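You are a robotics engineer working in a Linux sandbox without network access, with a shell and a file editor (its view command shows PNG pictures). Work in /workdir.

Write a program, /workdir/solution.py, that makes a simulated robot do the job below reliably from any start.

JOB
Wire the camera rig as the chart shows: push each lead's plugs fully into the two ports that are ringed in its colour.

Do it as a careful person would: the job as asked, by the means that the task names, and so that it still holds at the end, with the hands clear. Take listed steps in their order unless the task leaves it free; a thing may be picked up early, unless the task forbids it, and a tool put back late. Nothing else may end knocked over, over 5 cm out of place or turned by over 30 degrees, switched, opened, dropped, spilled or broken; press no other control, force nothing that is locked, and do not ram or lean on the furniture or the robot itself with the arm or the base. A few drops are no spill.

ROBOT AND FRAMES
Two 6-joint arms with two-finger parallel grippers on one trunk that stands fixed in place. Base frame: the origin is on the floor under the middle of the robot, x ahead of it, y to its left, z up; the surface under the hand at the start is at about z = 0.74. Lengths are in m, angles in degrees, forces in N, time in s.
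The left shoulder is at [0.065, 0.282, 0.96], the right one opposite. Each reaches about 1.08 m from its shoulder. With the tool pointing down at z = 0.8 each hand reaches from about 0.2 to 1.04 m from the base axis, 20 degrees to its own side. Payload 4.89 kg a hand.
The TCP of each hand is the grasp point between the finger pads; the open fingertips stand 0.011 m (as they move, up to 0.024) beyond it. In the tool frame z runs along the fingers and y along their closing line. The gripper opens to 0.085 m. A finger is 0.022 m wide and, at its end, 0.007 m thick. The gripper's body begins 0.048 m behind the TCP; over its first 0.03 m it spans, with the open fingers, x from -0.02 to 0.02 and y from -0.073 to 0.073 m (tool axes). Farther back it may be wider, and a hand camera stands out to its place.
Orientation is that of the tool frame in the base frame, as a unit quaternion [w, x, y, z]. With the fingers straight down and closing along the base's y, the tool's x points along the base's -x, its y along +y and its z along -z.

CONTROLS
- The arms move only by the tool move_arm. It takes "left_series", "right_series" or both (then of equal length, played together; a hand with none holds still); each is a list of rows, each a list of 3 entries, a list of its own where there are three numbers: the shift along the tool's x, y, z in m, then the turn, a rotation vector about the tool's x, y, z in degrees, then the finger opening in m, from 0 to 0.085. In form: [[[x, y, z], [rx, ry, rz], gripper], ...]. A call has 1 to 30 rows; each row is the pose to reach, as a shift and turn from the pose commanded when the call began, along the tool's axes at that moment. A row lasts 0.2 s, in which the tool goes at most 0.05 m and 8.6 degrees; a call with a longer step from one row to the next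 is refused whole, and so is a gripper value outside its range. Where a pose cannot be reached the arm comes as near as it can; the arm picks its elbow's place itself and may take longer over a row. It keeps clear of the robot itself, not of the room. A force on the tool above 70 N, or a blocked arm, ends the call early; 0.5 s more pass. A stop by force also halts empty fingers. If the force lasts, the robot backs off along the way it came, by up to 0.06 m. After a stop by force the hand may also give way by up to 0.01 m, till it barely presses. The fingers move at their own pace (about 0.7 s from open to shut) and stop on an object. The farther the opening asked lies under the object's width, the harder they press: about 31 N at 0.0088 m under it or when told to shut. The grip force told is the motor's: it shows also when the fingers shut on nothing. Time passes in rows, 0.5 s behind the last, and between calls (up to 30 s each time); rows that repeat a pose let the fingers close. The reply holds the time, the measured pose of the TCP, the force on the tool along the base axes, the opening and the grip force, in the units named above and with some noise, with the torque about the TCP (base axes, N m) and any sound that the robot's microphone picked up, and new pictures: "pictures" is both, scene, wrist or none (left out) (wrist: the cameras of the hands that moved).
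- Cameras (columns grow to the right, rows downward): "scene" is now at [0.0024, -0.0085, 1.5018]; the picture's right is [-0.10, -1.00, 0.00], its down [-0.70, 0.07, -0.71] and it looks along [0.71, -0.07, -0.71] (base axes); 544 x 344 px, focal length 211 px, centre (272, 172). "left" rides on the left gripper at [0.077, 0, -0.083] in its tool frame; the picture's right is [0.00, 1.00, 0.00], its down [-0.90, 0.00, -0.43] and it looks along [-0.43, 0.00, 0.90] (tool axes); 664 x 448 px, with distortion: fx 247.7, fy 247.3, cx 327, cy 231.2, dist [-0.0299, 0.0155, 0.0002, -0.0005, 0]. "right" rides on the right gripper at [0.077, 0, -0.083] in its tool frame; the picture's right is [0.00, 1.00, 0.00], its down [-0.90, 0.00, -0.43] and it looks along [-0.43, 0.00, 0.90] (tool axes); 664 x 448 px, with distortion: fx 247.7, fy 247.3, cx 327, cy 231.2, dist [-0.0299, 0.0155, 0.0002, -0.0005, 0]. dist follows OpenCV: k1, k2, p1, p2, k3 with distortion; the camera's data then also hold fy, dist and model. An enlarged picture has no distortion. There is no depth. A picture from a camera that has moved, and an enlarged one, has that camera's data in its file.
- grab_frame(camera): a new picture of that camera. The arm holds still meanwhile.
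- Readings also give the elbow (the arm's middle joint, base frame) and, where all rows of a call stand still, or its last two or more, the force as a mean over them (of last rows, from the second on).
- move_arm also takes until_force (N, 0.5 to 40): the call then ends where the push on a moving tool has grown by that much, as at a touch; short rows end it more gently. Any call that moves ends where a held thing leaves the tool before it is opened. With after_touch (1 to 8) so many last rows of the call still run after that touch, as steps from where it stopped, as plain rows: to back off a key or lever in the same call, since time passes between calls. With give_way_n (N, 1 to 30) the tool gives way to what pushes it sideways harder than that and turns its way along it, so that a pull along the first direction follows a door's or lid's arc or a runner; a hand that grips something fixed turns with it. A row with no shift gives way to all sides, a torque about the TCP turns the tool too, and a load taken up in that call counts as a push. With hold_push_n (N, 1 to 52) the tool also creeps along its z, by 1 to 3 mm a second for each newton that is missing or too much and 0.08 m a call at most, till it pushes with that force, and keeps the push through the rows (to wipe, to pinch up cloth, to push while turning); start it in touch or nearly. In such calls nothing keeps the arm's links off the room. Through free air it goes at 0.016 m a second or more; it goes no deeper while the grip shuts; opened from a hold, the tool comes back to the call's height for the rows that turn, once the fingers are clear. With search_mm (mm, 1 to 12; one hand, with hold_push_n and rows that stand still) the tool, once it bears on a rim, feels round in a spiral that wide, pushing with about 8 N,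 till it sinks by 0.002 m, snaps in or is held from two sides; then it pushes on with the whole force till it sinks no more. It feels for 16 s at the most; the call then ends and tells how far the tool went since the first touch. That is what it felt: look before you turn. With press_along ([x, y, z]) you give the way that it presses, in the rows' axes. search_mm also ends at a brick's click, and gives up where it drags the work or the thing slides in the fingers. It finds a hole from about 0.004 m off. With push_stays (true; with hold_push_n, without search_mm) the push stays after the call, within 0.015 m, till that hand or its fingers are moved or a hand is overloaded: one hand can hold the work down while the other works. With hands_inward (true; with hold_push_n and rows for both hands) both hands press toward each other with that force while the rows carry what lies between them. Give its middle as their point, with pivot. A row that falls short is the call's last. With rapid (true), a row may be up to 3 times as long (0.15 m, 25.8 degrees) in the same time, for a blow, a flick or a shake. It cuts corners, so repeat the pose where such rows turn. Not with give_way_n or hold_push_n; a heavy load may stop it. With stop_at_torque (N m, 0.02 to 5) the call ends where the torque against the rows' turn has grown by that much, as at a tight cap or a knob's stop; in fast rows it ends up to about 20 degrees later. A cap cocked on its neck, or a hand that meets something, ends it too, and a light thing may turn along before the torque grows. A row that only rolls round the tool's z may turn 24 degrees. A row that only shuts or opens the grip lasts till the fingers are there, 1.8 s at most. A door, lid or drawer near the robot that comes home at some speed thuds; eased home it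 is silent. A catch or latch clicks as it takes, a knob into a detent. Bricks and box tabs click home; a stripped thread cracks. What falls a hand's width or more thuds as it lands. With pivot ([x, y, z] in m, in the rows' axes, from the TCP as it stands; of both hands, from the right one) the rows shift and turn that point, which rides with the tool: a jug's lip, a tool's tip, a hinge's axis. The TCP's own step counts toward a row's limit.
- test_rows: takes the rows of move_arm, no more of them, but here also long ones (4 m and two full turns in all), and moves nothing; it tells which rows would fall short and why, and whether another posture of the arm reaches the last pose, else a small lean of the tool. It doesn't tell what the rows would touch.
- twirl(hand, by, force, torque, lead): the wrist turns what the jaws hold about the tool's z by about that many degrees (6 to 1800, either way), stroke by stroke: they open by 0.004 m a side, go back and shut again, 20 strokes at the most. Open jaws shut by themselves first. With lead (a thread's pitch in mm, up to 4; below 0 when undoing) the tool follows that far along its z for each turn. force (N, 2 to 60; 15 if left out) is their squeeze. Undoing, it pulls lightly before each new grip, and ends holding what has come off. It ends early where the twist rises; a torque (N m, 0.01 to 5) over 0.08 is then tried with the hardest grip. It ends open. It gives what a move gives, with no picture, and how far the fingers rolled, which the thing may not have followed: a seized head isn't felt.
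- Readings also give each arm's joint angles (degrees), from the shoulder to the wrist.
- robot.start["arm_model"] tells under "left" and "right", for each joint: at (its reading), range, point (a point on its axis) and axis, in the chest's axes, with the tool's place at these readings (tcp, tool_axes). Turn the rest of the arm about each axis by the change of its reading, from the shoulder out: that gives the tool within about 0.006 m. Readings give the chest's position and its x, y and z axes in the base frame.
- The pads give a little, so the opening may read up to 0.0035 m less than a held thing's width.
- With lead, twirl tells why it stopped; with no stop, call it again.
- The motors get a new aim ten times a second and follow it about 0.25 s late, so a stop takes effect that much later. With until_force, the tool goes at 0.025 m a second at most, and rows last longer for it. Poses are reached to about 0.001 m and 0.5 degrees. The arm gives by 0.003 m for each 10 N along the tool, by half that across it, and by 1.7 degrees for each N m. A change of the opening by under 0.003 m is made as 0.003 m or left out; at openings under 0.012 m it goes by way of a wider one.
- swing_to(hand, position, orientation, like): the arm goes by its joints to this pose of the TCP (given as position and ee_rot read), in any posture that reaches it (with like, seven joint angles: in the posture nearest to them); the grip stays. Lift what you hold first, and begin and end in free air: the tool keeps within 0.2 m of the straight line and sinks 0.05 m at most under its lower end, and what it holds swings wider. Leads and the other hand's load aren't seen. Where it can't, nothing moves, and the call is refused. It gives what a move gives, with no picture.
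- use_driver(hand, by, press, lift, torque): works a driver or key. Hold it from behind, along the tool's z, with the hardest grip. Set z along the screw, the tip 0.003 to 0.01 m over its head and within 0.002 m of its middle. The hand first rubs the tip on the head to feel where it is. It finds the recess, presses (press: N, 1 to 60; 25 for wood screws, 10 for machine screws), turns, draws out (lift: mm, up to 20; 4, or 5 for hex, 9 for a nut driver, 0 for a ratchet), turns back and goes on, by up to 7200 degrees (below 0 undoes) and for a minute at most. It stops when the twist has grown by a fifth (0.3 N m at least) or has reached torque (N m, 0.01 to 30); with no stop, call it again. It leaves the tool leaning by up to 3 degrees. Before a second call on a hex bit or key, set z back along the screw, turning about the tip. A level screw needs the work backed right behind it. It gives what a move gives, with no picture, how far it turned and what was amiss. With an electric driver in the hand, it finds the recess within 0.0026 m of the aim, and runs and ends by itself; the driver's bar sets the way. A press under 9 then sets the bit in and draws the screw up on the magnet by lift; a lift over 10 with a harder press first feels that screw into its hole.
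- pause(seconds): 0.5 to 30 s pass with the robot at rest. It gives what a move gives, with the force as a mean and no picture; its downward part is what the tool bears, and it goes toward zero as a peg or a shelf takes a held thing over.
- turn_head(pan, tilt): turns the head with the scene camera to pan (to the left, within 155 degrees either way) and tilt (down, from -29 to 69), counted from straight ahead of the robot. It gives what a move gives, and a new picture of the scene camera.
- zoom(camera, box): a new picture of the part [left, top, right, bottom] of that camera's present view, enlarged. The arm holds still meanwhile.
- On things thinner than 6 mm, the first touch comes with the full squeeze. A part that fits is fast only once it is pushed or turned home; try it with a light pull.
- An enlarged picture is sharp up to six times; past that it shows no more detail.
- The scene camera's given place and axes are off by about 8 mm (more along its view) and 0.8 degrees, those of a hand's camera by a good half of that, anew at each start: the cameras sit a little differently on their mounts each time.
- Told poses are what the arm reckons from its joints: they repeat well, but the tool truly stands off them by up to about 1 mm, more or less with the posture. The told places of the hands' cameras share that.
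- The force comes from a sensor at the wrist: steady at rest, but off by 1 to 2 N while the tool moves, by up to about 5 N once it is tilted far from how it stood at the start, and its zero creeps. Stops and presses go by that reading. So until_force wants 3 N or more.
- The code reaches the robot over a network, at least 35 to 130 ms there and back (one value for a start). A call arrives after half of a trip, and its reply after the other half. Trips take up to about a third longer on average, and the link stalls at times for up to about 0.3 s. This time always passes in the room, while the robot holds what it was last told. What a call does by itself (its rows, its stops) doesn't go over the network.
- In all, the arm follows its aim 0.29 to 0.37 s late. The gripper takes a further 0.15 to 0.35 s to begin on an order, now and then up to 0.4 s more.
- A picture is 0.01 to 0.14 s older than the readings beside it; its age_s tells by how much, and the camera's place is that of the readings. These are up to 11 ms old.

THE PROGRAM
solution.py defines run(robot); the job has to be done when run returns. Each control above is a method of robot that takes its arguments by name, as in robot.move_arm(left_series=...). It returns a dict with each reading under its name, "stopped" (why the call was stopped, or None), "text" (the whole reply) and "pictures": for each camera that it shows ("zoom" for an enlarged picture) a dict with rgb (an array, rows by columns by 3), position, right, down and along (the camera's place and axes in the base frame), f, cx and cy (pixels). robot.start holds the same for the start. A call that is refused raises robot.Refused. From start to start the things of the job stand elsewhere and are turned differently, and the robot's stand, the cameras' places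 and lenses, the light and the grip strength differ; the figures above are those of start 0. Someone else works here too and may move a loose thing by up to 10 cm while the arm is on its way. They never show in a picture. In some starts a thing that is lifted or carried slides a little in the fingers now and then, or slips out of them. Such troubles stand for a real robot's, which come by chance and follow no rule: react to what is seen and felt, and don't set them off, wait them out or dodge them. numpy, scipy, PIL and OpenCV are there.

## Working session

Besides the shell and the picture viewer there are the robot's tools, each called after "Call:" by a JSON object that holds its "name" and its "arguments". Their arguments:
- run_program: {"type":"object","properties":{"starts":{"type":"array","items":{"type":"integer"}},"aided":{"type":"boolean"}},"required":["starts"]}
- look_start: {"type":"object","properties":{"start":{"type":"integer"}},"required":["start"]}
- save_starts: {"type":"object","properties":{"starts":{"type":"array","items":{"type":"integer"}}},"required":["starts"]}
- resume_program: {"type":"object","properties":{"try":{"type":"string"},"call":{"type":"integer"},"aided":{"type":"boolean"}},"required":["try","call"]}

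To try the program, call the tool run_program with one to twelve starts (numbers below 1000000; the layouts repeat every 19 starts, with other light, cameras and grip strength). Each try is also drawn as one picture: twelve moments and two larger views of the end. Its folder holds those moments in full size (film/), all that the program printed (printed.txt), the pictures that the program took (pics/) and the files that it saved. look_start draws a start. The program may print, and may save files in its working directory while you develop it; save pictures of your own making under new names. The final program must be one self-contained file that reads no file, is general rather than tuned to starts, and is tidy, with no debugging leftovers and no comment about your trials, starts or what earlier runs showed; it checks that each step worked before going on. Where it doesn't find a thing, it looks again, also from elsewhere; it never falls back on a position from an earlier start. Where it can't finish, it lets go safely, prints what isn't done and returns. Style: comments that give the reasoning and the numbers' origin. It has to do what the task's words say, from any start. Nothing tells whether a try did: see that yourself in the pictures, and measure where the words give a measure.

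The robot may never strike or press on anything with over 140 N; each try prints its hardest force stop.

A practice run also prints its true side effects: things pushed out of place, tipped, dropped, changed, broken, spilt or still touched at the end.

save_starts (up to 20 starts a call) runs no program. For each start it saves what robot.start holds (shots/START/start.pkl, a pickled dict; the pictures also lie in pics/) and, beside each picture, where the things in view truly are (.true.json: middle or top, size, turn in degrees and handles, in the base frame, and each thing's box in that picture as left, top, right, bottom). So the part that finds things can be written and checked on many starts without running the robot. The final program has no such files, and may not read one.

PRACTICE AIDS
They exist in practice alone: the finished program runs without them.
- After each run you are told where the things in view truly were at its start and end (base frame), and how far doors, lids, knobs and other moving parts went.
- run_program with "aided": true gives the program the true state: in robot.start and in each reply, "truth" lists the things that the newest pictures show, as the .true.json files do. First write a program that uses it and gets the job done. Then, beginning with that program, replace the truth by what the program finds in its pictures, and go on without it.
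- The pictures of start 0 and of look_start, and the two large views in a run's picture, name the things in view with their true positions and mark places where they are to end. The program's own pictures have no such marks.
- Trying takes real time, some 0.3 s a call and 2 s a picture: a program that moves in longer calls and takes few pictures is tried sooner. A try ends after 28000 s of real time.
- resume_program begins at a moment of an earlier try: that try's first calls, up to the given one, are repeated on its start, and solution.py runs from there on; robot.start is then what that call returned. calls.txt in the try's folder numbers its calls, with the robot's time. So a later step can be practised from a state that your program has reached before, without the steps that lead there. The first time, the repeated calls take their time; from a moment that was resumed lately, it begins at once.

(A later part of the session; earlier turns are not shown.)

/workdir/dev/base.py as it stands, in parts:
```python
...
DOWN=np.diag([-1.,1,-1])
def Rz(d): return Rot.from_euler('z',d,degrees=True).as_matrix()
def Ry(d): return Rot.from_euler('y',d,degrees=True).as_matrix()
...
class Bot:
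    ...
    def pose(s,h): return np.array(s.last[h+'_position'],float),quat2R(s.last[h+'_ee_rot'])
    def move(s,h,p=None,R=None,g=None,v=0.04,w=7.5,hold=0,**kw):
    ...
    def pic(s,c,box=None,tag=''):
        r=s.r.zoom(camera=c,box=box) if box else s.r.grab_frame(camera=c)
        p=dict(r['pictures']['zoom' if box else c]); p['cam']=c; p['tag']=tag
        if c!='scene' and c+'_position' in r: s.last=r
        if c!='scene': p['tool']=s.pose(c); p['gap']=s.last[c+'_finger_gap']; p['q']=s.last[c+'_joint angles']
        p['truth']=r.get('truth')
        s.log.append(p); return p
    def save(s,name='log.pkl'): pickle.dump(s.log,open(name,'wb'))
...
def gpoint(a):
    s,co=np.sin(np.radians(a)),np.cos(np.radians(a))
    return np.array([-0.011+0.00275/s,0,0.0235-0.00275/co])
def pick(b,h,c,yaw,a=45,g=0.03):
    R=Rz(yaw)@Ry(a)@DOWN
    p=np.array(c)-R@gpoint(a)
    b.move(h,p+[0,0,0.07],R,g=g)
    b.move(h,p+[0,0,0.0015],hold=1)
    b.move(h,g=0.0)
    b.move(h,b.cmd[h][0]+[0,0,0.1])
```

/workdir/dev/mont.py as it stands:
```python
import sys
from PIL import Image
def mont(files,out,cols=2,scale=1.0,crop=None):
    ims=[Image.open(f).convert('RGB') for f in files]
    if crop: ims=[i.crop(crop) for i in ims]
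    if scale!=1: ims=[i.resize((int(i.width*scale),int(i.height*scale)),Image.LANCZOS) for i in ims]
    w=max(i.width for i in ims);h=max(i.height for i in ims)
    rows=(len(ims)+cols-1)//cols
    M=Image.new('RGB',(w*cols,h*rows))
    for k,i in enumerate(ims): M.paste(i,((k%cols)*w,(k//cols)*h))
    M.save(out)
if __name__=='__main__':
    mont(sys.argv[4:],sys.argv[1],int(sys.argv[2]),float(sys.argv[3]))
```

View /workdir/dev/m1.png

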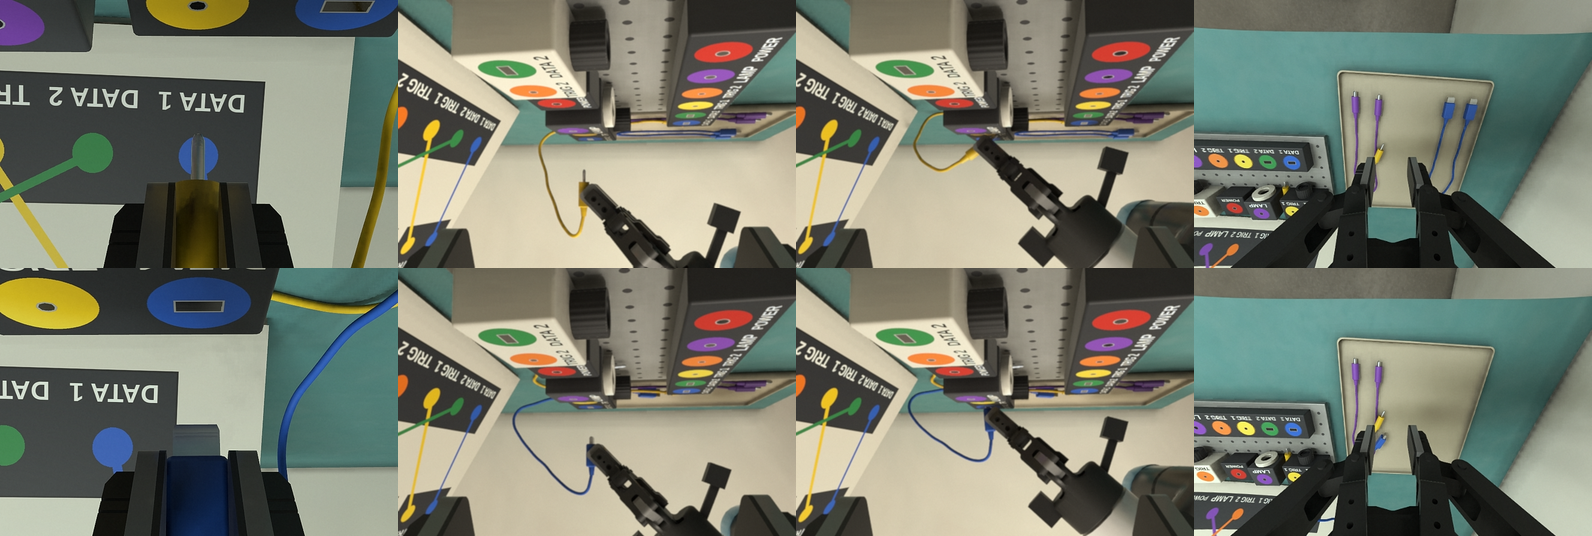

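```bash
cd /workdir; cat > dev/col.py <<'EOF'
import numpy as np, pickle, cv2, json
np.set_printoptions(precision=3,suppress=True,linewidth=200)
def proj(p,X):
    R=np.stack([p['right'],p['down'],p['along']],1); x=(np.array(X)-p['position'])@R
    K=np.array([[p['f'],0,p['cx']],[0,p.get('fy',p['f']),p['cy']],[0,0,1]])
    return cv2.projectPoints(x.reshape(-1,3),np.zeros(3),np.zeros(3),K,np.array(p.get('dist',np.zeros(5))))[0].reshape(-1,2)
S={}
for i in range(19):
    s=pickle.load(open(f'shots/{i}/start.pkl','rb'))
    from scipy.spatial.transform import Rotation as Rot
    line=f"{i} "
    for c in('left','right'):
        p=s['pictures'][c]; q=s[c+'_ee_rot']; R=Rot.from_quat([*q[1:],q[0]]).as_matrix()
        line+=f"{c} f={p['f']} {p['rgb'].shape[:2]} m={R.T@(p['position']-s[c+'_position'])} al={R.T@p['along']} tcp={np.array(s[c+'_position'])} "
        hsv=cv2.cvtColor(p['rgb'].astype(np.float32)/255,cv2.COLOR_RGB2HSV)
        for t in json.load(open(f'shots/{i}/pics/000_{c}.true.json'))['things']:
            if 'plug' in t['name'] and 'box' in t:
                l,tp,r,b=t['box']
                if l<5 or r>660 or (c=='left')!=(t['centre'][1]>0.1): continue
                w=hsv[max(tp-3,0):b+3,l-3:r+3].reshape(-1,3); k=np.argsort(-(w[:,1]*w[:,2]))[:len(w)//8]
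                h=w[k,0]; h=(h+30)%360-30
                S.setdefault(t['name'],[]).append([np.median(h),*np.median(w[k,1:],0)])
                k=np.argsort((w[:,1]))[len(w)//8:len(w)//3]; S.setdefault('tray',[]).append(np.median(w[k],0))
        m=(abs(hsv[...,0]-175)<35)&(hsv[...,1]>0.12)
        S.setdefault('table',[]).append(np.median(hsv[m],0))
    if i<8: print(line, s['pictures']['scene']['f'], s['pictures']['scene']['position'])
for k,v in S.items():
    v=np.array(v); print(k,len(v),np.percentile(v,[0,5,50,95,100],axis=0).T.tolist().__repr__()[:0],*np.percentile(v,[0,5,50,95,100],axis=0).T)
EOF
python3 dev/col.py; python3 -c "
import sys; sys.path.insert(0,'dev')
from mont import mont
mont([f'shots/{i}/pics/000_left.png' for i in (1,2,4,5,6,9,12,17,18)],'dev/m2.png',3,0.6)
"
```

```text
0 left f=247.7 (448, 664) m=[ 0.077 -0.001 -0.083] al=[-0.43   0.001  0.903] tcp=[0.592 0.306 1.002] right f=247.7 (448, 664) m=[ 0.076  0.001 -0.083] al=[-0.43   0.001  0.903] tcp=[ 0.569 -0.227  1.075]  210.7 [ 0.002 -0.009  1.502]
1 left f=247.7 (448, 664) m=[ 0.077 -0.    -0.083] al=[-0.431  0.001  0.902] tcp=[0.601 0.289 1.038] right f=247.7 (448, 664) m=[ 0.076 -0.    -0.083] al=[-0.43   0.     0.903] tcp=[ 0.497 -0.259  1.089]  213.2 [ 0.001 -0.003  1.498]
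2 left f=247.7 (448, 664) m=[ 0.077  0.    -0.084] al=[-0.431  0.001  0.902] tcp=[0.701 0.313 1.012] right f=247.7 (448, 664) m=[ 0.076 -0.001 -0.082] al=[-0.433  0.002  0.902] tcp=[ 0.548 -0.118  1.069]  247.8 [0.003 0.004 1.503]
3 left f=247.7 (448, 664) m=[ 0.076 -0.    -0.083] al=[-0.43   0.001  0.903] tcp=[0.653 0.307 1.035] right f=247.7 (448, 664) m=[ 0.077  0.001 -0.084] al=[-0.43   0.     0.903] tcp=[ 0.653 -0.216  1.02 ]  208.1 [ 0.004 -0.002  1.503]
4 left f=247.7 (448, 664) m=[ 0.077  0.    -0.084] al=[-0.43   0.     0.903] tcp=[0.547 0.268 1.022] right f=247.7 (448, 664) m=[ 0.076 -0.001 -0.084] al=[-0.431  0.001  0.903] tcp=[ 0.676 -0.317  1.026]  240.4 [-0.001 -0.001  1.496]
5 left f=247.7 (448, 664) m=[ 0.077 -0.001 -0.083] al=[-0.43   0.001  0.903] tcp=[0.625 0.377 1.042] right f=247.7 (448, 664) m=[ 0.077  0.001 -0.084] al=[-0.43   0.002  0.903] tcp=[ 0.531 -0.181  1.04 ]  227.1 [0.001 0.018 1.502]
6 left f=247.7 (448, 664) m=[ 0.077 -0.    -0.083] al=[-0.431 -0.001  0.902] tcp=[0.527 0.443 1.044] right f=247.7 (448, 664) m=[ 0.076 -0.    -0.083] al=[-0.431 -0.001  0.902] tcp=[ 0.557 -0.062  1.044]  278.6 [-0.004  0.01   1.492]
7 left f=247.7 (448, 664) m=[ 0.077  0.    -0.084] al=[-0.431  0.     0.902] tcp=[0.575 0.271 1.04 ] right f=247.7 (448, 664) m=[ 0.078 -0.001 -0.083] al=[-0.43  -0.     0.903] tcp=[ 0.715 -0.337  0.994]  268.2 [ 0.001 -0.002  1.5  ]
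blue plug 38  [219.802 219.823 221.517 222.845 223.516] [0.476 0.568 0.623 0.673 0.68 ] [0.537 0.552 0.676 0.746 0.753]
tray 190  [25.705 31.986 36.364 43.197 57.391] [0.136 0.148 0.235 0.315 0.333] [0.384 0.479 0.637 0.769 0.843]
yellow plug 38  [42.298 43.198 45.751 49.796 51.523] [0.706 0.718 0.753 0.795 0.807] [0.773 0.792 0.949 0.997 1.   ]
purple plug 38  [269.333 270.543 280.686 285.47  288.079] [0.446 0.455 0.49  0.524 0.535] [0.545 0.552 0.635 0.745 0.78 ]
table 38  [154.054 156.527 164.859 177.96  178.605] [0.239 0.253 0.289 0.319 0.349] [0.42  0.431 0.524 0.624 0.729]
red plug 38  [3.134 3.508 5.067 6.847 7.308] [0.64  0.664 0.723 0.756 0.758] [0.631 0.657 0.78  0.889 0.914]
orange plug 38  [20.656 21.085 22.869 24.796 24.897] [0.684 0.693 0.745 0.807 0.814] [0.788 0.803 0.938 0.985 0.992]
```

View /workdir/dev/m2.png

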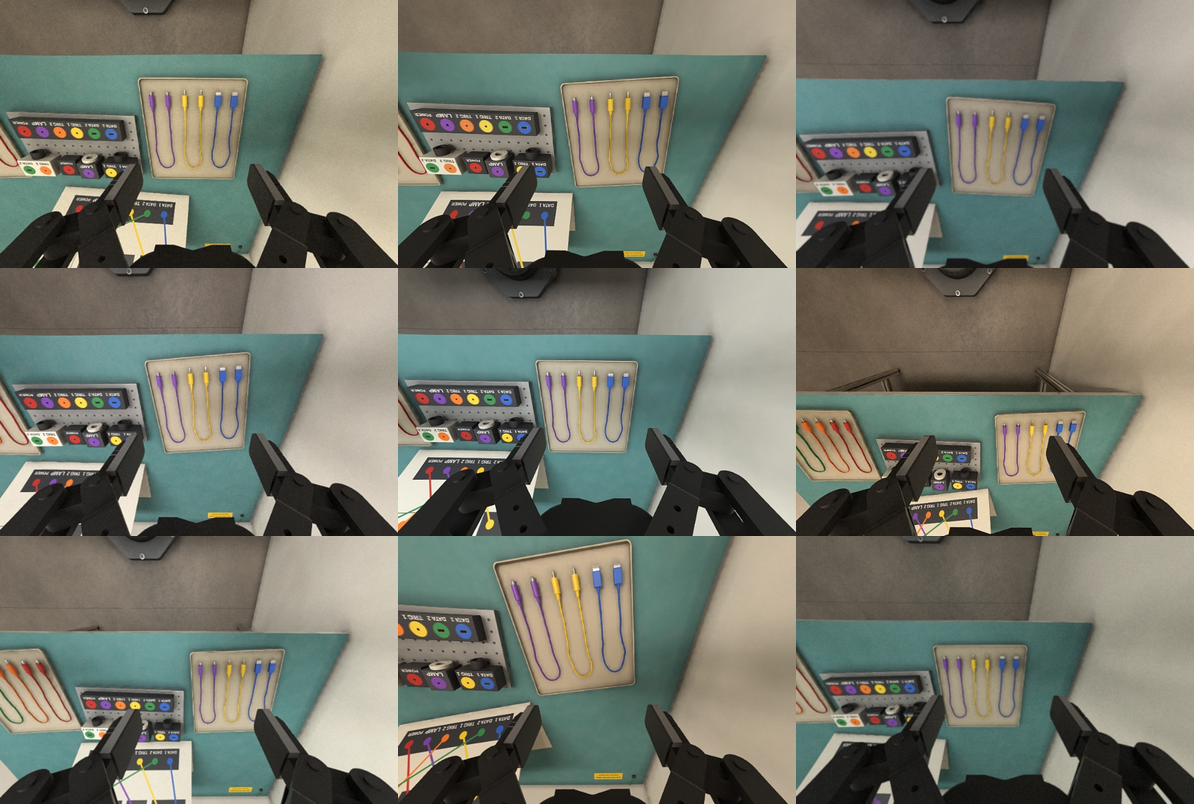

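```bash
cd /workdir; cat > dev/wall.py <<'EOF'
import numpy as np, pickle, cv2, json
np.set_printoptions(precision=3,suppress=True,linewidth=200)
def top(p,z,x0=0.3,x1=1.4,y0=-0.8,y1=1.0,res=0.002):
    xs=np.arange(x1,x0,-res); ys=np.arange(y1,y0,-res)
    X=np.stack([*np.meshgrid(xs,ys,indexing='ij'),np.full((len(xs),len(ys)),z)],-1)
    R=np.stack([p['right'],p['down'],p['along']],1); x=(X-p['position'])@R
    u=(x[...,0]/x[...,2]*p['f']+p['cx']).astype(np.float32); v=(x[...,1]/x[...,2]*p['f']+p['cy']).astype(np.float32)
    return cv2.remap(p['rgb'],u,v,cv2.INTER_LINEAR),xs,ys
ims=[]
for i in range(19):
    s=pickle.load(open(f'shots/{i}/start.pkl','rb'))
    im,xs,ys=top(s['pictures']['left'],0.74)
    hsv=cv2.cvtColor(im.astype(np.float32)/255,cv2.COLOR_RGB2HSV)
    m=(abs(hsv[...,0]-168)<25)&(hsv[...,1]>0.18)&(hsv[...,2]>0.25)
    m=cv2.morphologyEx(m.astype(np.uint8),cv2.MORPH_OPEN,np.ones((7,7)))
    r,c=np.nonzero(m)
    T=json.load(open(f'shots/{i}/pics/000_scene.true.json'))['things']
    bl=[t for t in T if t['name']=='blue plug'][0]['centre']
    print(i,'table left y %.3f front x %.3f'%(ys[c.min()],xs[r.max()]),'blue',bl, 'gap %.3f'%(ys[c.min()]-bl[1]), 'front gap %.3f'%(bl[0]-xs[r.max()]))
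    ims.append(cv2.resize(top(s['pictures']['scene'],0.74)[0],None,fx=.4,fy=.4,interpolation=cv2.INTER_AREA))
ims.append(ims[0]*0)
cv2.imwrite('dev/m2.png',np.vstack([np.hstack(ims[k:k+4]) for k in range(0,20,4)])[...,::-1])
EOF
python3 dev/wall.py
```

```text
0 table left y 0.566 front x 0.552 blue [0.665, 0.392, 0.75] gap 0.174 front gap 0.113
1 table left y 0.570 front x 0.498 blue [0.6, 0.382, 0.75] gap 0.188 front gap 0.102
2 table left y 0.672 front x 0.596 blue [0.692, 0.475, 0.75] gap 0.197 front gap 0.096
3 table left y 0.614 front x 0.602 blue [0.691, 0.449, 0.75] gap 0.165 front gap 0.089
4 table left y 0.570 front x 0.496 blue [0.598, 0.391, 0.75] gap 0.179 front gap 0.102
5 table left y 0.672 front x 0.546 blue [0.64, 0.483, 0.75] gap 0.189 front gap 0.094
6 table left y 0.716 front x 0.448 blue [0.56, 0.523, 0.75] gap 0.193 front gap 0.112
7 table left y 0.566 front x 0.550 blue [0.639, 0.395, 0.75] gap 0.171 front gap 0.089
8 table left y 0.662 front x 0.592 blue [0.674, 0.485, 0.75] gap 0.177 front gap 0.082
9 table left y 0.626 front x 0.596 blue [0.694, 0.446, 0.75] gap 0.180 front gap 0.098
10 table left y 0.562 front x 0.494 blue [0.582, 0.4, 0.75] gap 0.162 front gap 0.088
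11 table left y 0.568 front x 0.546 blue [0.632, 0.383, 0.75] gap 0.185 front gap 0.086
12 table left y 0.724 front x 0.550 blue [0.641, 0.531, 0.75] gap 0.193 front gap 0.091
13 table left y 0.560 front x 0.506 blue [0.597, 0.394, 0.75] gap 0.166 front gap 0.091
14 table left y 0.616 front x 0.500 blue [0.586, 0.423, 0.75] gap 0.193 front gap 0.086
15 table left y 0.662 front x 0.546 blue [0.632, 0.496, 0.75] gap 0.166 front gap 0.086
16 table left y 0.618 front x 0.488 blue [0.583, 0.442, 0.75] gap 0.176 front gap 0.095
17 table left y 0.618 front x 0.518 blue [0.576, 0.423, 0.75] gap 0.195 front gap 0.058
18 table left y 0.670 front x 0.586 blue [0.71, 0.477, 0.75] gap 0.193 front gap 0.124
```

View /workdir/dev/m2.png

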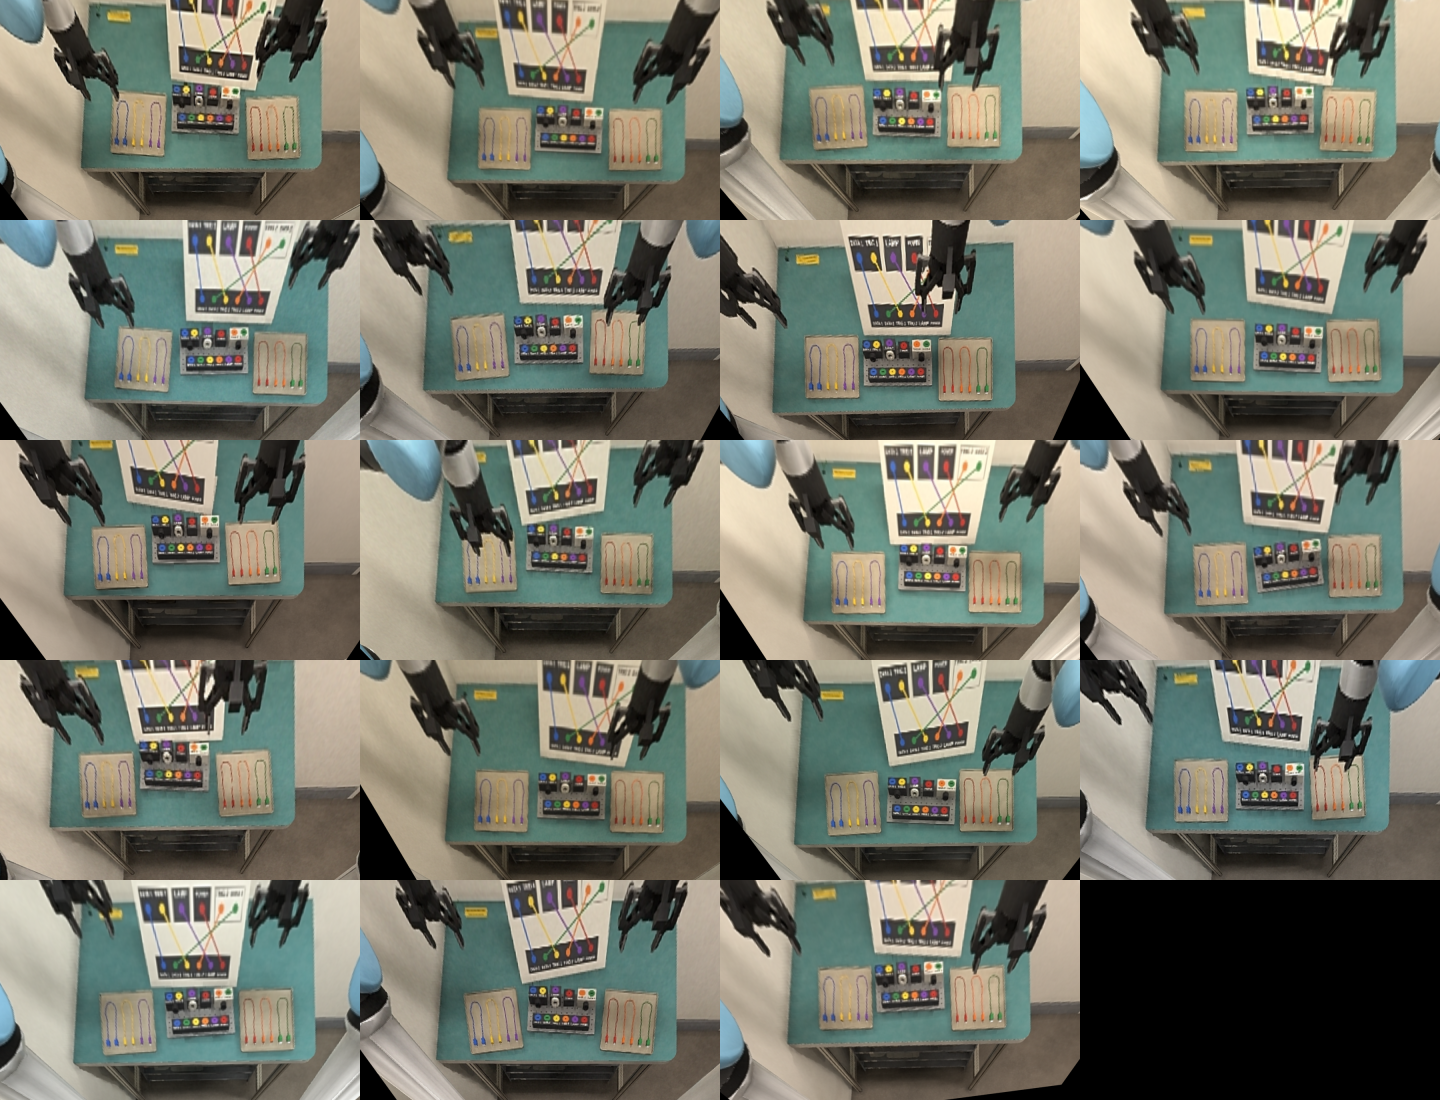

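```bash
cd /workdir; cat > dev/e5.py <<'EOF'
def tr(b,h,name):
    p=b.pic('scene',[150,105,400,215])
    for t in p['truth']:
        if t['name']==name+' plug': print('     ',t['name'],t['centre'],t['yaw'],t['tilt'])
def run(robot):
    import io,contextlib
    b=Bot(robot); h='left'; a=55
    b.move('right',[0.60,-0.45,1.05],DOWN)
    pick(b,h,[0.656,0.229,0.75],-3,a=a)
    tr(b,h,'purple')
    R2=Rz(-1.3)@Ry(a-90)@DOWN
    b.move(h,[0.70,0.21,0.86],R2); tr(b,h,'purple')
    port=np.array([0.8667,-0.0112,0.7979])
    p2=port+[0,0,0.026]-R2@gpoint(a)
    for q in ([0.76,0.16,0.86],[0.80,0.10,0.86],[0.83,0.04,0.86],p2+[0,0,0.01]):
        b.move(h,q,R2,v=0.015); tr(b,h,'purple')
    b.move(h,p2+[0.0005,0,0.002],hold=1)
    b.move(h,p2+[0.0005,0,-0.026],v=0.004,hold=1)
    b.move(h,g=0.03)
    b.move(h,b.pose(h)[0]-R2[:,2]*0.08)
    b.move(h,[0.66,0.3,0.95],DOWN)
    tr(b,h,'purple'); b.pic(h)
    # blue: quick test of the push
    c=np.array([0.663,0.352,0.75]); c[0]+=0.003
    pick(b,h,c,-3,a=a,g=0.032)
    b.move(h,[0.72,0.32,0.86],R2); tr(b,h,'blue')
    port=np.array([0.8677,0.0915,0.7926])
    p2=port+[0,0,0.0265]-R2@gpoint(a)
    for q in ([0.78,0.25,0.86],[0.82,0.17,0.86],p2+[0,0,0.012]):
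        b.move(h,q,R2,v=0.015); tr(b,h,'blue')
    b.move(h,p2+[0.0005,0.0005,0.005],hold=1)
    for k in range(1,10):
        r=b.move(h,p2+[0.0005,0.0005,0.005-0.004*k],hold=1)
    tr(b,h,'blue')
    b.move(h,g=0.03)
    b.move(h,b.pose(h)[0]-R2[:,2]*0.08)
    b.move(h,[0.66,0.3,0.95],DOWN)
    tr(b,h,'blue'); b.pic(h)
    b.save()
EOF
cat dev/base.py dev/e5.py > solution.py
```

```text
(no output)
```

Call:
{"name": "run_program", "arguments": {"starts": [0], "aided": true}}

```text
start 0: the program ran to its end; ended at 62 s after 51 calls; force stops 0; side effects: none; picture: runs/008_start0/film.png
truly, at the start (base frame, m): blue lead middle [0.781, 0.366, 0.746]; blue plug middle [0.665, 0.392, 0.75], turned -93.0 degrees; blue plug middle [0.663, 0.352, 0.75], turned -93.0 degrees; yellow lead middle [0.777, 0.284, 0.746]; yellow plug middle [0.658, 0.311, 0.75], turned -93.0 degrees; yellow plug middle [0.656, 0.271, 0.75], turned -93.0 degrees; purple lead middle [0.772, 0.202, 0.746]; purple plug middle [0.656, 0.229, 0.75], turned -93.0 degrees; purple plug middle [0.654, 0.189, 0.75], turned -93.0 degrees; red lead middle [0.755, -0.292, 0.746]; red plug middle [0.637, -0.277, 0.75], turned -88.0 degrees; red plug middle [0.639, -0.317, 0.75], turned -88.0 degrees; orange lead middle [0.759, -0.374, 0.746]; orange plug middle [0.638, -0.359, 0.75], turned -88.0 degrees; orange plug middle [0.64, -0.399, 0.75], turned -88.0 degrees; green lead middle [0.762, -0.456, 0.746]
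truly, at the end (base frame, m): blue lead middle [0.882, 0.197, 0.788]; blue plug middle [0.761, 0.318, 0.752], turned -150.0 degrees; blue plug middle [0.869, 0.092, 0.806], turned -91.0 degrees; yellow lead middle [0.777, 0.284, 0.746]; yellow plug middle [0.658, 0.31, 0.75], turned -94.0 degrees; yellow plug middle [0.656, 0.271, 0.75], turned -93.0 degrees; purple lead middle [0.842, 0.083, 0.795]; purple plug middle [0.868, -0.012, 0.818], turned -88.0 degrees; purple plug middle [0.684, 0.175, 0.751], turned 62.0 degrees; red lead middle [0.755, -0.292, 0.746]; red plug middle [0.637, -0.277, 0.75], turned -88.0 degrees; red plug middle [0.639, -0.317, 0.75], turned -88.0 degrees; orange lead middle [0.759, -0.374, 0.746]; orange plug middle [0.638, -0.359, 0.75], turned -88.0 degrees; orange plug middle [0.64, -0.399, 0.75], turned -88.0 degrees; green lead middle [0.762, -0.456, 0.746]
.5, -0.3, 0.2] gap 0.0161 30.4 [] T [0.05, 0.0, 0.03]
      blue plug [0.672, 0.4, 0.752] -140.0 90
      blue plug [0.798, 0.249, 0.846] -92.0 1
t=43.1 left at [0.8198 0.1694 0.8603] err mm [-0.2 -0.6  0.3] deg 0.18 F [-1.0, 0.0, -0.1] gap 0.0161 30.8 [] T [0.02, -0.07, -0.01]
      blue plug [0.732, 0.351, 0.752] -147.0 90
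      blue plug [0.838, 0.169, 0.846] -92.0 1
t=45.2 left at [0.8505 0.0917 0.842 ] err mm [-0.2 -0.2 -0. ] deg 0.23 F [-1.2, -0.2, 0.2] gap 0.0161 31.0 [] T [0.03, -0.06, 0.03]
      blue plug [0.761, 0.318, 0.752] -141.0 90
      blue plug [0.868, 0.091, 0.827] -92.0 1
t=46.4 left at [0.8514 0.0927 0.8352] err mm [0.2 0.3 0.2] deg 0.23 F [-0.7, -0.9, 0.3] gap 0.0161 30.5 [] T [0.12, -0.03, 0.09]
t=47.5 left at [0.8514 0.0927 0.831 ] err mm [ 0.2  0.3 -0. ] deg 0.23 F [-0.2, -0.7, 0.3] gap 0.0161 31.0 [] T [0.1, 0.01, 0.09]
t=48.6 left at [0.8509 0.0923 0.8285] err mm [-0.3 -0.1  1.5] deg 0.23 F [-0.8, -0.6, 3.4] gap 0.0161 30.5 [] T [0.11, 0.02, 0.1]
t=49.7 left at [0.851  0.0927 0.8278] err mm [-0.2  0.3  4.8] deg 0.32 F [-1.6, 0.3, 6.6] gap 0.0161 31.3 [] T [0.09, -0.05, 0.11]
t=50.8 left at [0.8509 0.0928 0.8257] err mm [-0.3  0.4  6.7] deg 0.55 F [-2.4, 0.8, 10.9] gap 0.0161 30.9 [] T [0.11, -0.12, 0.09]
t=51.9 left at [0.8506 0.0927 0.8246] err mm [-0.6  0.3  9.6] deg 0.93 F [-3.3, 3.1, 15.9] gap 0.0161 30.8 [] T [0.19, -0.21, 0.13]
t=53.0 left at [0.851  0.0925 0.8204] err mm [-0.2  0.1  9.4] deg 0.93 F [-3.1, 3.2, 16.2] gap 0.0161 30.0 ['heard: snap'] T [0.19, -0.21, 0.14]
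t=54.0 left at [0.8508 0.0926 0.8203] err mm [-0.4  0.2 13.3] deg 1.27 F [-4.9, 2.0, 21.7] gap 0.0161 31.1 [] T [0.16, -0.27, 0.12]
t=55.1 left at [0.8508 0.0926 0.8202] err mm [-0.4  0.2 17.2] deg 1.38 F [-8.8, 2.8, 28.5] gap 0.0161 31.1 [] T [0.18, -0.27, 0.14]
t=56.2 left at [0.8508 0.0925 0.8199] err mm [-0.4  0.1 20.9] deg 1.84 F [-9.5, 3.4, 34.4] gap 0.0161 31.4 [] T [0.17, -0.34, 0.15]
      blue plug [0.761, 0.318, 0.752] -151.0 90
      blue plug [0.869, 0.092, 0.806] -91.0 0
t=58.5 left at [0.8507 0.0925 0.82  ] err mm [-0.5  0.1 21. ] deg 1.84 F [-0.1, -0.6, 0.2] gap 0.0301 0.0 [] T [0.07, 0.05, 0.07]
t=59.8 left at [0.8047 0.0936 0.886 ] err mm [-0.1  0.1  0.5] deg 0.31 F [-0.4, -0.6, -0.6] gap 0.0301 0.0 [] T [0.09, -0.08, 0.05]
t=61.9 left at [0.6593 0.2997 0.9506] err mm [-0.7 -0.3  0.6] deg 0.66 F [0.2, 0.1, 0.1] gap 0.0301 0.1 [] T [0.0, 0.04, 0.0]
      blue plug [0.761, 0.318, 0.752] -150.0 90
      blue plug [0.869, 0.092, 0.806] -91.0 0
```

```bash
cd /workdir; d=$(ls -d runs/* | tail -1); cat $d/printed.txt | cut -c1-170 ; python3 dev/mont.py dev/m1.png 3 0.9 $(ls $d/pics/*.png | grep -v -e _scene -e /000 -e left)
```

```text
t=1.9 right at [ 0.5999 -0.4503  1.0496] err mm [-0.1 -0.3 -0.4] deg 0.23 F [-0.7, -0.5, 0.6] gap 0.0851 0.0 [] T [0.05, -0.09, -0.01]
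t=4.3 left at [0.6671 0.2281 0.8366] err mm [ 0.2 -0.3 -0.4] deg 0.08 F [1.4, 0.1, 0.3] gap 0.0301 0.0 [] T [-0.03, 0.07, 0.02]
t=5.6 left at [0.667  0.2286 0.7683] err mm [ 0.1  0.2 -0.2] deg 0.08 F [0.9, 0.1, -0.4] gap 0.0301 0.1 [] T [-0.03, 0.11, 0.03]
t=7.1 left at [0.667  0.2285 0.7685] err mm [0.1 0.1 0. ] deg 0.08 F [0.5, 0.5, -0.5] gap 0.0119 31.1 [] T [-0.06, 0.09, 0.07]
t=8.4 left at [0.6667 0.2283 0.8685] err mm [-0.2 -0.1  0. ] deg 0.08 F [1.2, 0.1, -0.6] gap 0.0119 30.7 [] T [-0.04, 0.17, 0.02]
      purple plug [0.656, 0.229, 0.85] -94.0 90
      purple plug [0.652, 0.184, 0.75] -90.0 90
t=11.8 left at [0.7    0.2099 0.8606] err mm [ 0.  -0.1  0.6] deg 0.21 F [-0.6, -0.7, 0.1] gap 0.0119 30.1 [] T [0.1, -0.04, 0.05]
      purple plug [0.719, 0.209, 0.849] -89.0 1
      purple plug [0.652, 0.177, 0.75] -98.0 90
t=13.8 left at [0.7602 0.1594 0.8602] err mm [ 0.2 -0.6  0.2] deg 0.20 F [-1.1, -1.0, 0.1] gap 0.0119 31.1 [] T [0.14, -0.07, 0.09]
      purple plug [0.779, 0.159, 0.849] -89.0 1
      purple plug [0.652, 0.175, 0.75] -104.0 90
t=15.7 left at [0.8    0.0992 0.8599] err mm [ 0.  -0.8 -0.1] deg 0.18 F [-0.8, -0.3, 0.0] gap 0.0119 30.3 [] T [0.05, -0.05, 0.02]
      purple plug [0.819, 0.099, 0.849] -89.0 1
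      purple plug [0.653, 0.175, 0.75] -91.0 90
t=17.5 left at [0.8298 0.0398 0.8602] err mm [-0.2 -0.2  0.2] deg 0.18 F [-0.1, -0.4, -0.4] gap 0.0119 30.4 [] T [0.06, 0.01, 0.01]
      purple plug [0.848, 0.04, 0.849] -89.0 1
      purple plug [0.662, 0.173, 0.751] 67.0 87
t=19.1 left at [ 0.8493 -0.0112  0.8443] err mm [-0.4 -0.4 -0.5] deg 0.18 F [-0.7, -0.8, 0.4] gap 0.0119 30.6 [] T [0.11, -0.01, 0.08]
      purple plug [0.868, -0.012, 0.833] -89.0 1
      purple plug [0.684, 0.175, 0.751] 61.0 86
t=20.3 left at [ 0.8507 -0.0111  0.8371] err mm [ 0.5 -0.3  0.3] deg 0.10 F [-0.5, -0.7, 0.5] gap 0.0119 31.2 [] T [0.08, 0.02, 0.06]
t=22.8 left at [ 0.8518 -0.0116  0.8245] err mm [ 1.6 -0.8 15.7] deg 1.63 F [-1.8, 1.4, 24.7] gap 0.0119 30.1 [] T [0.19, -0.38, 0.14]
t=25.1 left at [ 0.8517 -0.0116  0.8245] err mm [ 1.5 -0.8 15.7] deg 1.74 F [-0.6, -0.9, 0.8] gap 0.0297 0.0 [] T [0.13, 0.03, 0.1]
t=26.4 left at [ 0.8056 -0.0103  0.8899] err mm [-0.2  0.3 -0.1] deg 0.11 F [-0.2, -1.4, -0.1] gap 0.0297 0.1 [] T [0.2, -0.02, 0.1]
t=28.9 left at [0.6597 0.2989 0.9501] err mm [-0.3 -1.1  0.1] deg 0.58 F [-0.3, 0.1, 0.0] gap 0.0297 0.0 [] T [-0.02, -0.03, 0.01]
      purple plug [0.868, -0.012, 0.818] -88.0 5
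      purple plug [0.684, 0.175, 0.751] 62.0 87
t=31.6 left at [0.6764 0.351  0.8369] err mm [-0.5 -0.4 -0.1] deg 0.16 F [0.8, -0.5, 0.3] gap 0.0325 0.0 [] T [0.0, 0.06, -0.04]
t=32.8 left at [0.6766 0.3512 0.7682] err mm [-0.3 -0.2 -0.3] deg 0.22 F [1.5, 0.4, 0.6] gap 0.0325 0.0 [] T [-0.08, 0.08, 0.09]
t=34.3 left at [0.6768 0.3512 0.7683] err mm [-0.1 -0.2 -0.2] deg 0.08 F [1.4, 0.3, 0.5] gap 0.0161 31.4 [] T [-0.06, 0.08, 0.06]
t=35.6 left at [0.677  0.351  0.8684] err mm [ 0.1 -0.4 -0.1] deg 0.22 F [1.1, -0.2, -0.9] gap 0.0161 31.1 [] T [0.01, 0.19, -0.01]
t=38.9 left at [0.7198 0.3198 0.8608] err mm [-0.2 -0.2  0.8] deg 0.27 F [-0.4, -0.6, -0.1] gap 0.0161 29.8 [] T [0.07, 0.0, 0.04]
      blue plug [0.666, 0.406, 0.752] 175.0 89
      blue plug [0.738, 0.319, 0.846] -92.0 1
t=41.1 left at [0.7804 0.2498 0.8599] err mm [ 0.4 -0.2 -0.1] deg 0.23 F [-0.5, -0.3, 0.2] gap 0.0161 30.4 [] T [0.05, 0.0, 0.03]
      blue plug [0.672, 0.4, 0.752] -140.0 90
      blue plug [0.798, 0.249, 0.846] -92.0 1
t=43.1 left at [0.8198 0.1694 0.8603] err mm [-0.2 -0.6  0.3] deg 0.18 F [-1.0, 0.0, -0.1] gap 0.0161 30.8 [] T [0.02, -0.07, -0.01]
      blue plug [0.732, 0.351, 0.752] -147.0 90
      blue plug [0.838, 0.169, 0.846] -92.0 1
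t=45.2 left at [0.8505 0.0917 0.842 ] err mm [-0.2 -0.2 -0. ] deg 0.23 F [-1.2, -0.2, 0.2] gap 0.0161 31.0 [] T [0.03, -0.06, 0.03]
      blue plug [0.761, 0.318, 0.752] -141.0 90
      blue plug [0.868, 0.091, 0.827] -92.0 1
t=46.4 left at [0.8514 0.0927 0.8352] err mm [0.2 0.3 0.2] deg 0.23 F [-0.7, -0.9, 0.3] gap 0.0161 30.5 [] T [0.12, -0.03, 0.09]
t=47.5 left at [0.8514 0.0927 0.831 ] err mm [ 0.2  0.3 -0. ] deg 0.23 F [-0.2, -0.7, 0.3] gap 0.0161 31.0 [] T [0.1, 0.01, 0.09]
t=48.6 left at [0.8509 0.0923 0.8285] err mm [-0.3 -0.1  1.5] deg 0.23 F [-0.8, -0.6, 3.4] gap 0.0161 30.5 [] T [0.11, 0.02, 0.1]
t=49.7 left at [0.851  0.0927 0.8278] err mm [-0.2  0.3  4.8] deg 0.32 F [-1.6, 0.3, 6.6] gap 0.0161 31.3 [] T [0.09, -0.05, 0.11]
t=50.8 left at [0.8509 0.0928 0.8257] err mm [-0.3  0.4  6.7] deg 0.55 F [-2.4, 0.8, 10.9] gap 0.0161 30.9 [] T [0.11, -0.12, 0.09]
t=51.9 left at [0.8506 0.0927 0.8246] err mm [-0.6  0.3  9.6] deg 0.93 F [-3.3, 3.1, 15.9] gap 0.0161 30.8 [] T [0.19, -0.21, 0.13]
t=53.0 left at [0.851  0.0925 0.8204] err mm [-0.2  0.1  9.4] deg 0.93 F [-3.1, 3.2, 16.2] gap 0.0161 30.0 ['heard: snap'] T [0.19, -0.21, 0.14]
t=54.0 left at [0.8508 0.0926 0.8203] err mm [-0.4  0.2 13.3] deg 1.27 F [-4.9, 2.0, 21.7] gap 0.0161 31.1 [] T [0.16, -0.27, 0.12]
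t=55.1 left at [0.8508 0.0926 0.8202] err mm [-0.4  0.2 17.2] deg 1.38 F [-8.8, 2.8, 28.5] gap 0.0161 31.1 [] T [0.18, -0.27, 0.14]
t=56.2 left at [0.8508 0.0925 0.8199] err mm [-0.4  0.1 20.9] deg 1.84 F [-9.5, 3.4, 34.4] gap 0.0161 31.4 [] T [0.17, -0.34, 0.15]
      blue plug [0.761, 0.318, 0.752] -151.0 90
      blue plug [0.869, 0.092, 0.806] -91.0 0
t=58.5 left at [0.8507 0.0925 0.82  ] err mm [-0.5  0.1 21. ] deg 1.84 F [-0.1, -0.6, 0.2] gap 0.0301 0.0 [] T [0.07, 0.05, 0.07]
t=59.8 left at [0.8047 0.0936 0.886 ] err mm [-0.1  0.1  0.5] deg 0.31 F [-0.4, -0.6, -0.6] gap 0.0301 0.0 [] T [0.09, -0.08, 0.05]
t=61.9 left at [0.6593 0.2997 0.9506] err mm [-0.7 -0.3  0.6] deg 0.66 F [0.2, 0.1, 0.1] gap 0.0301 0.1 [] T [0.0, 0.04, 0.0]
      blue plug [0.761, 0.318, 0.752] -150.0 90
      blue plug [0.869, 0.092, 0.806] -91.0 0
```

View /workdir/dev/m1.png

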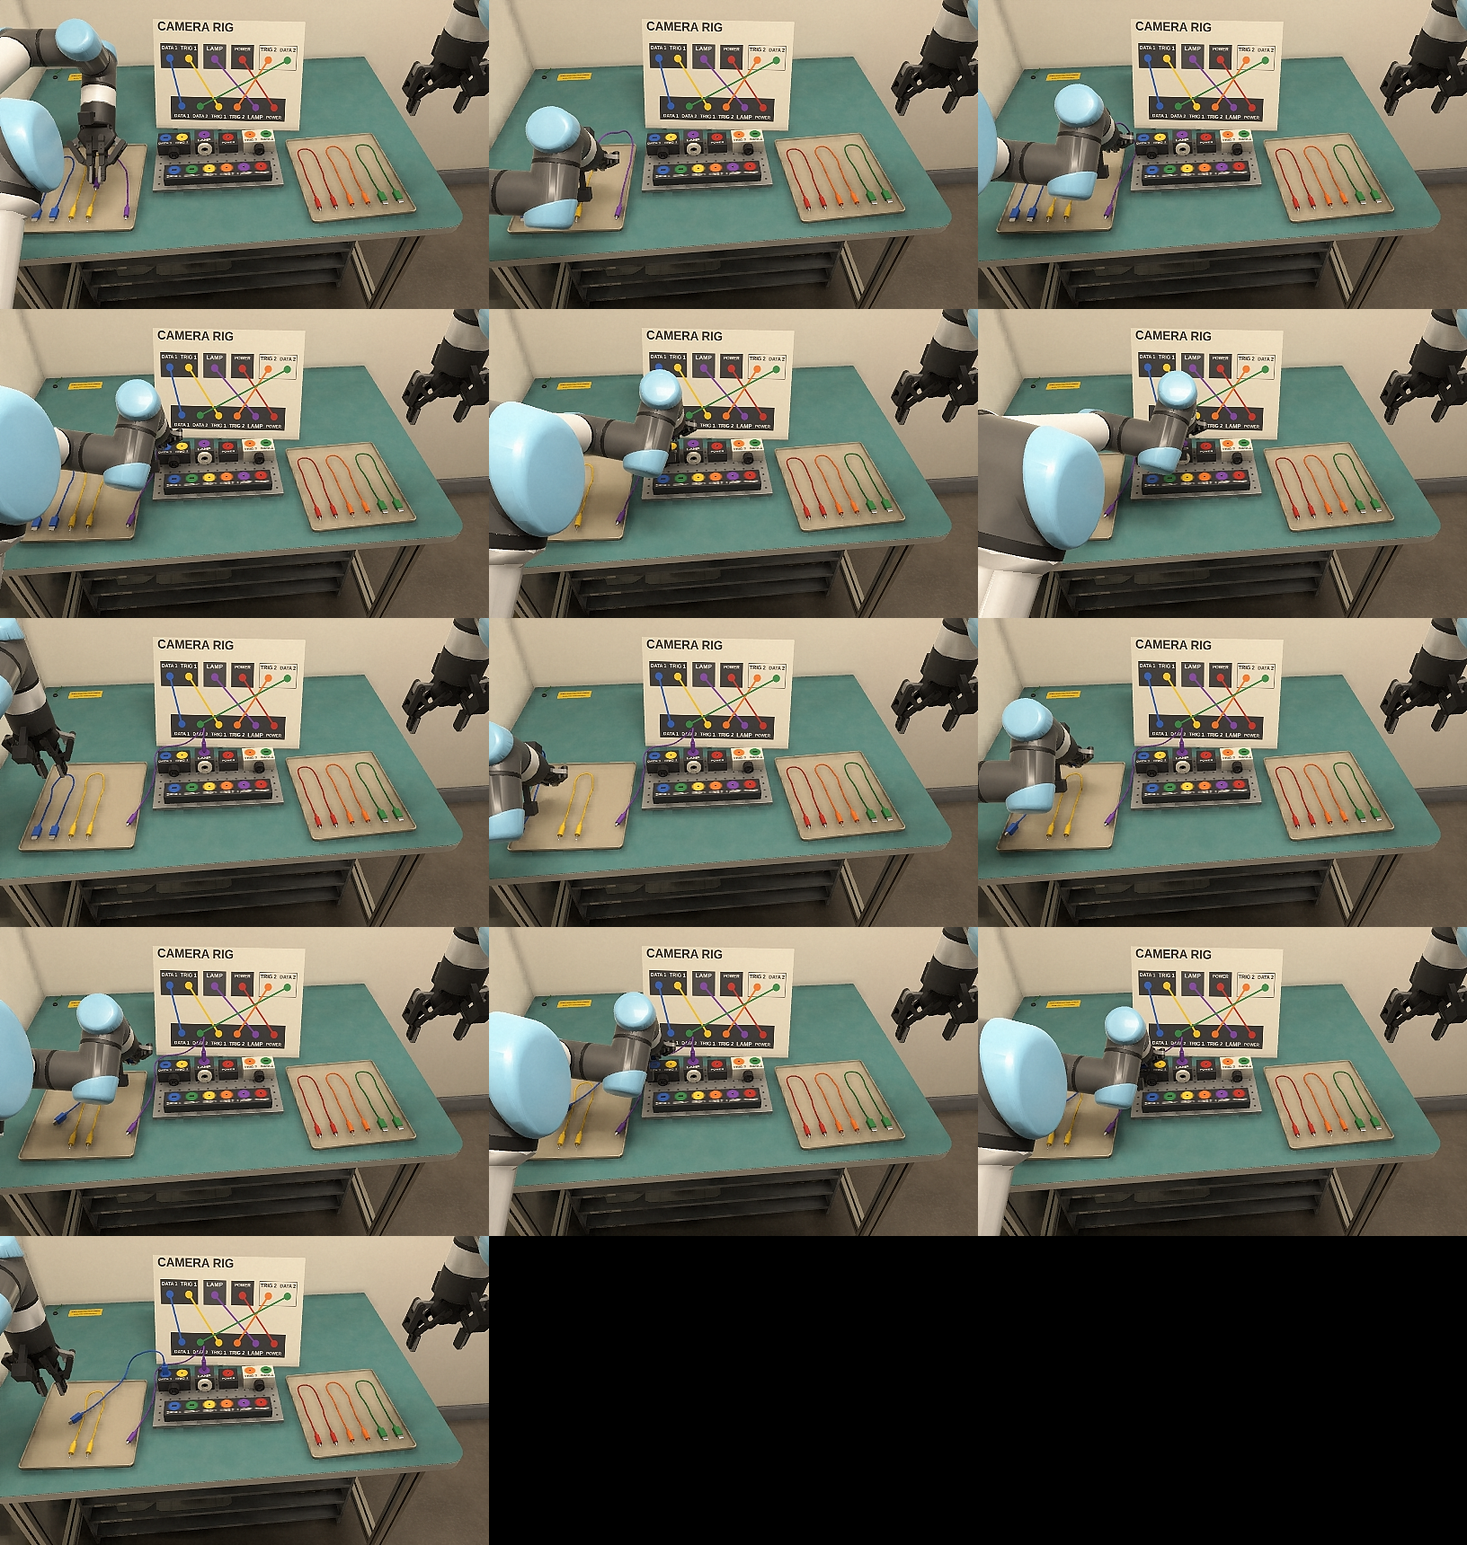

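```bash
cd /workdir; cat > dev/dim.py <<'EOF'
import numpy as np, pickle, cv2, json
from scipy.spatial.transform import Rotation as Rot
np.set_printoptions(precision=3,suppress=True,linewidth=200)
# orthographic re-projection of side views onto the tool's x-z plane (y=0), with a 10 mm grid
L=pickle.load(open('runs/007_start0/log.pkl','rb'))
cor={'right':([-3.3e-3,-0.47e-3,-0.5e-3],[0.4165,-0.3143,0.35]),'left':([-0.7e-3,-0.08e-3,-6.19e-3],[0.5856,0.0687,-0.191])}
def cam(p):
    C=np.array(p['position']); R=np.stack([p['right'],p['down'],p['along']],1); t,r=cor[p['cam']]
    return C+R@t,R@Rot.from_rotvec(np.radians(r)).as_matrix()
def warp(p,O,A,B,ar,br,res):
    a=np.arange(*ar,res); b=np.arange(*br,res)
    X=O+a[None,:,None]*A+b[:,None,None]*B; C,R=cam(p); x=(X-C)@R
    im=cv2.remap(p['rgb'],(x[...,0]/x[...,2]*p['f']+p['cx']-.5).astype(np.float32),(x[...,1]/x[...,2]*p['f']+p['cy']-.5).astype(np.float32),cv2.INTER_CUBIC)
    return im,a,b
def grid(im,a,b,step):
    im=im.copy()
    for v in np.arange(np.ceil(a[0]/step)*step,a[-1],step):
        k=int(round((v-a[0])/(a[1]-a[0]))); im[:,k]=im[:,k]*.5+(np.array([255,0,0]) if abs(v)<1e-6 else np.array([0,200,255]))*.5
        cv2.putText(im,'%d'%round(v*1000),(k+2,12),0,.35,(255,0,255))
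    for v in np.arange(np.ceil(b[0]/step)*step,b[-1],step):
        k=int(round((v-b[0])/(b[1]-b[0]))); im[k]=im[k]*.5+(np.array([255,0,0]) if abs(v)<1e-6 else np.array([0,200,255]))*.5
        cv2.putText(im,'%d'%round(v*1000),(2,k-2),0,.35,(255,0,255))
    return im
p,R=L[0]['tool']
im,a,b=warp(L[1],p,R[:,2],R[:,0],(-0.2,0.06),(-0.06,0.12),0.00025)
cv2.imwrite('dev/m1.png',grid(im,a,b,0.02)[...,::-1])
EOF
python3 dev/dim.py; python3 - <<'EOF'
import sys; sys.path.insert(0,'/workdir/dev')
from PIL import Image
import glob
f=sorted(glob.glob('/workdir/runs/008_start0/pics/*left.png')); print(f)
EOF
```

```text
['/workdir/runs/008_start0/pics/000_left.png', '/workdir/runs/008_start0/pics/028_left.png', '/workdir/runs/008_start0/pics/061_left.png']
```

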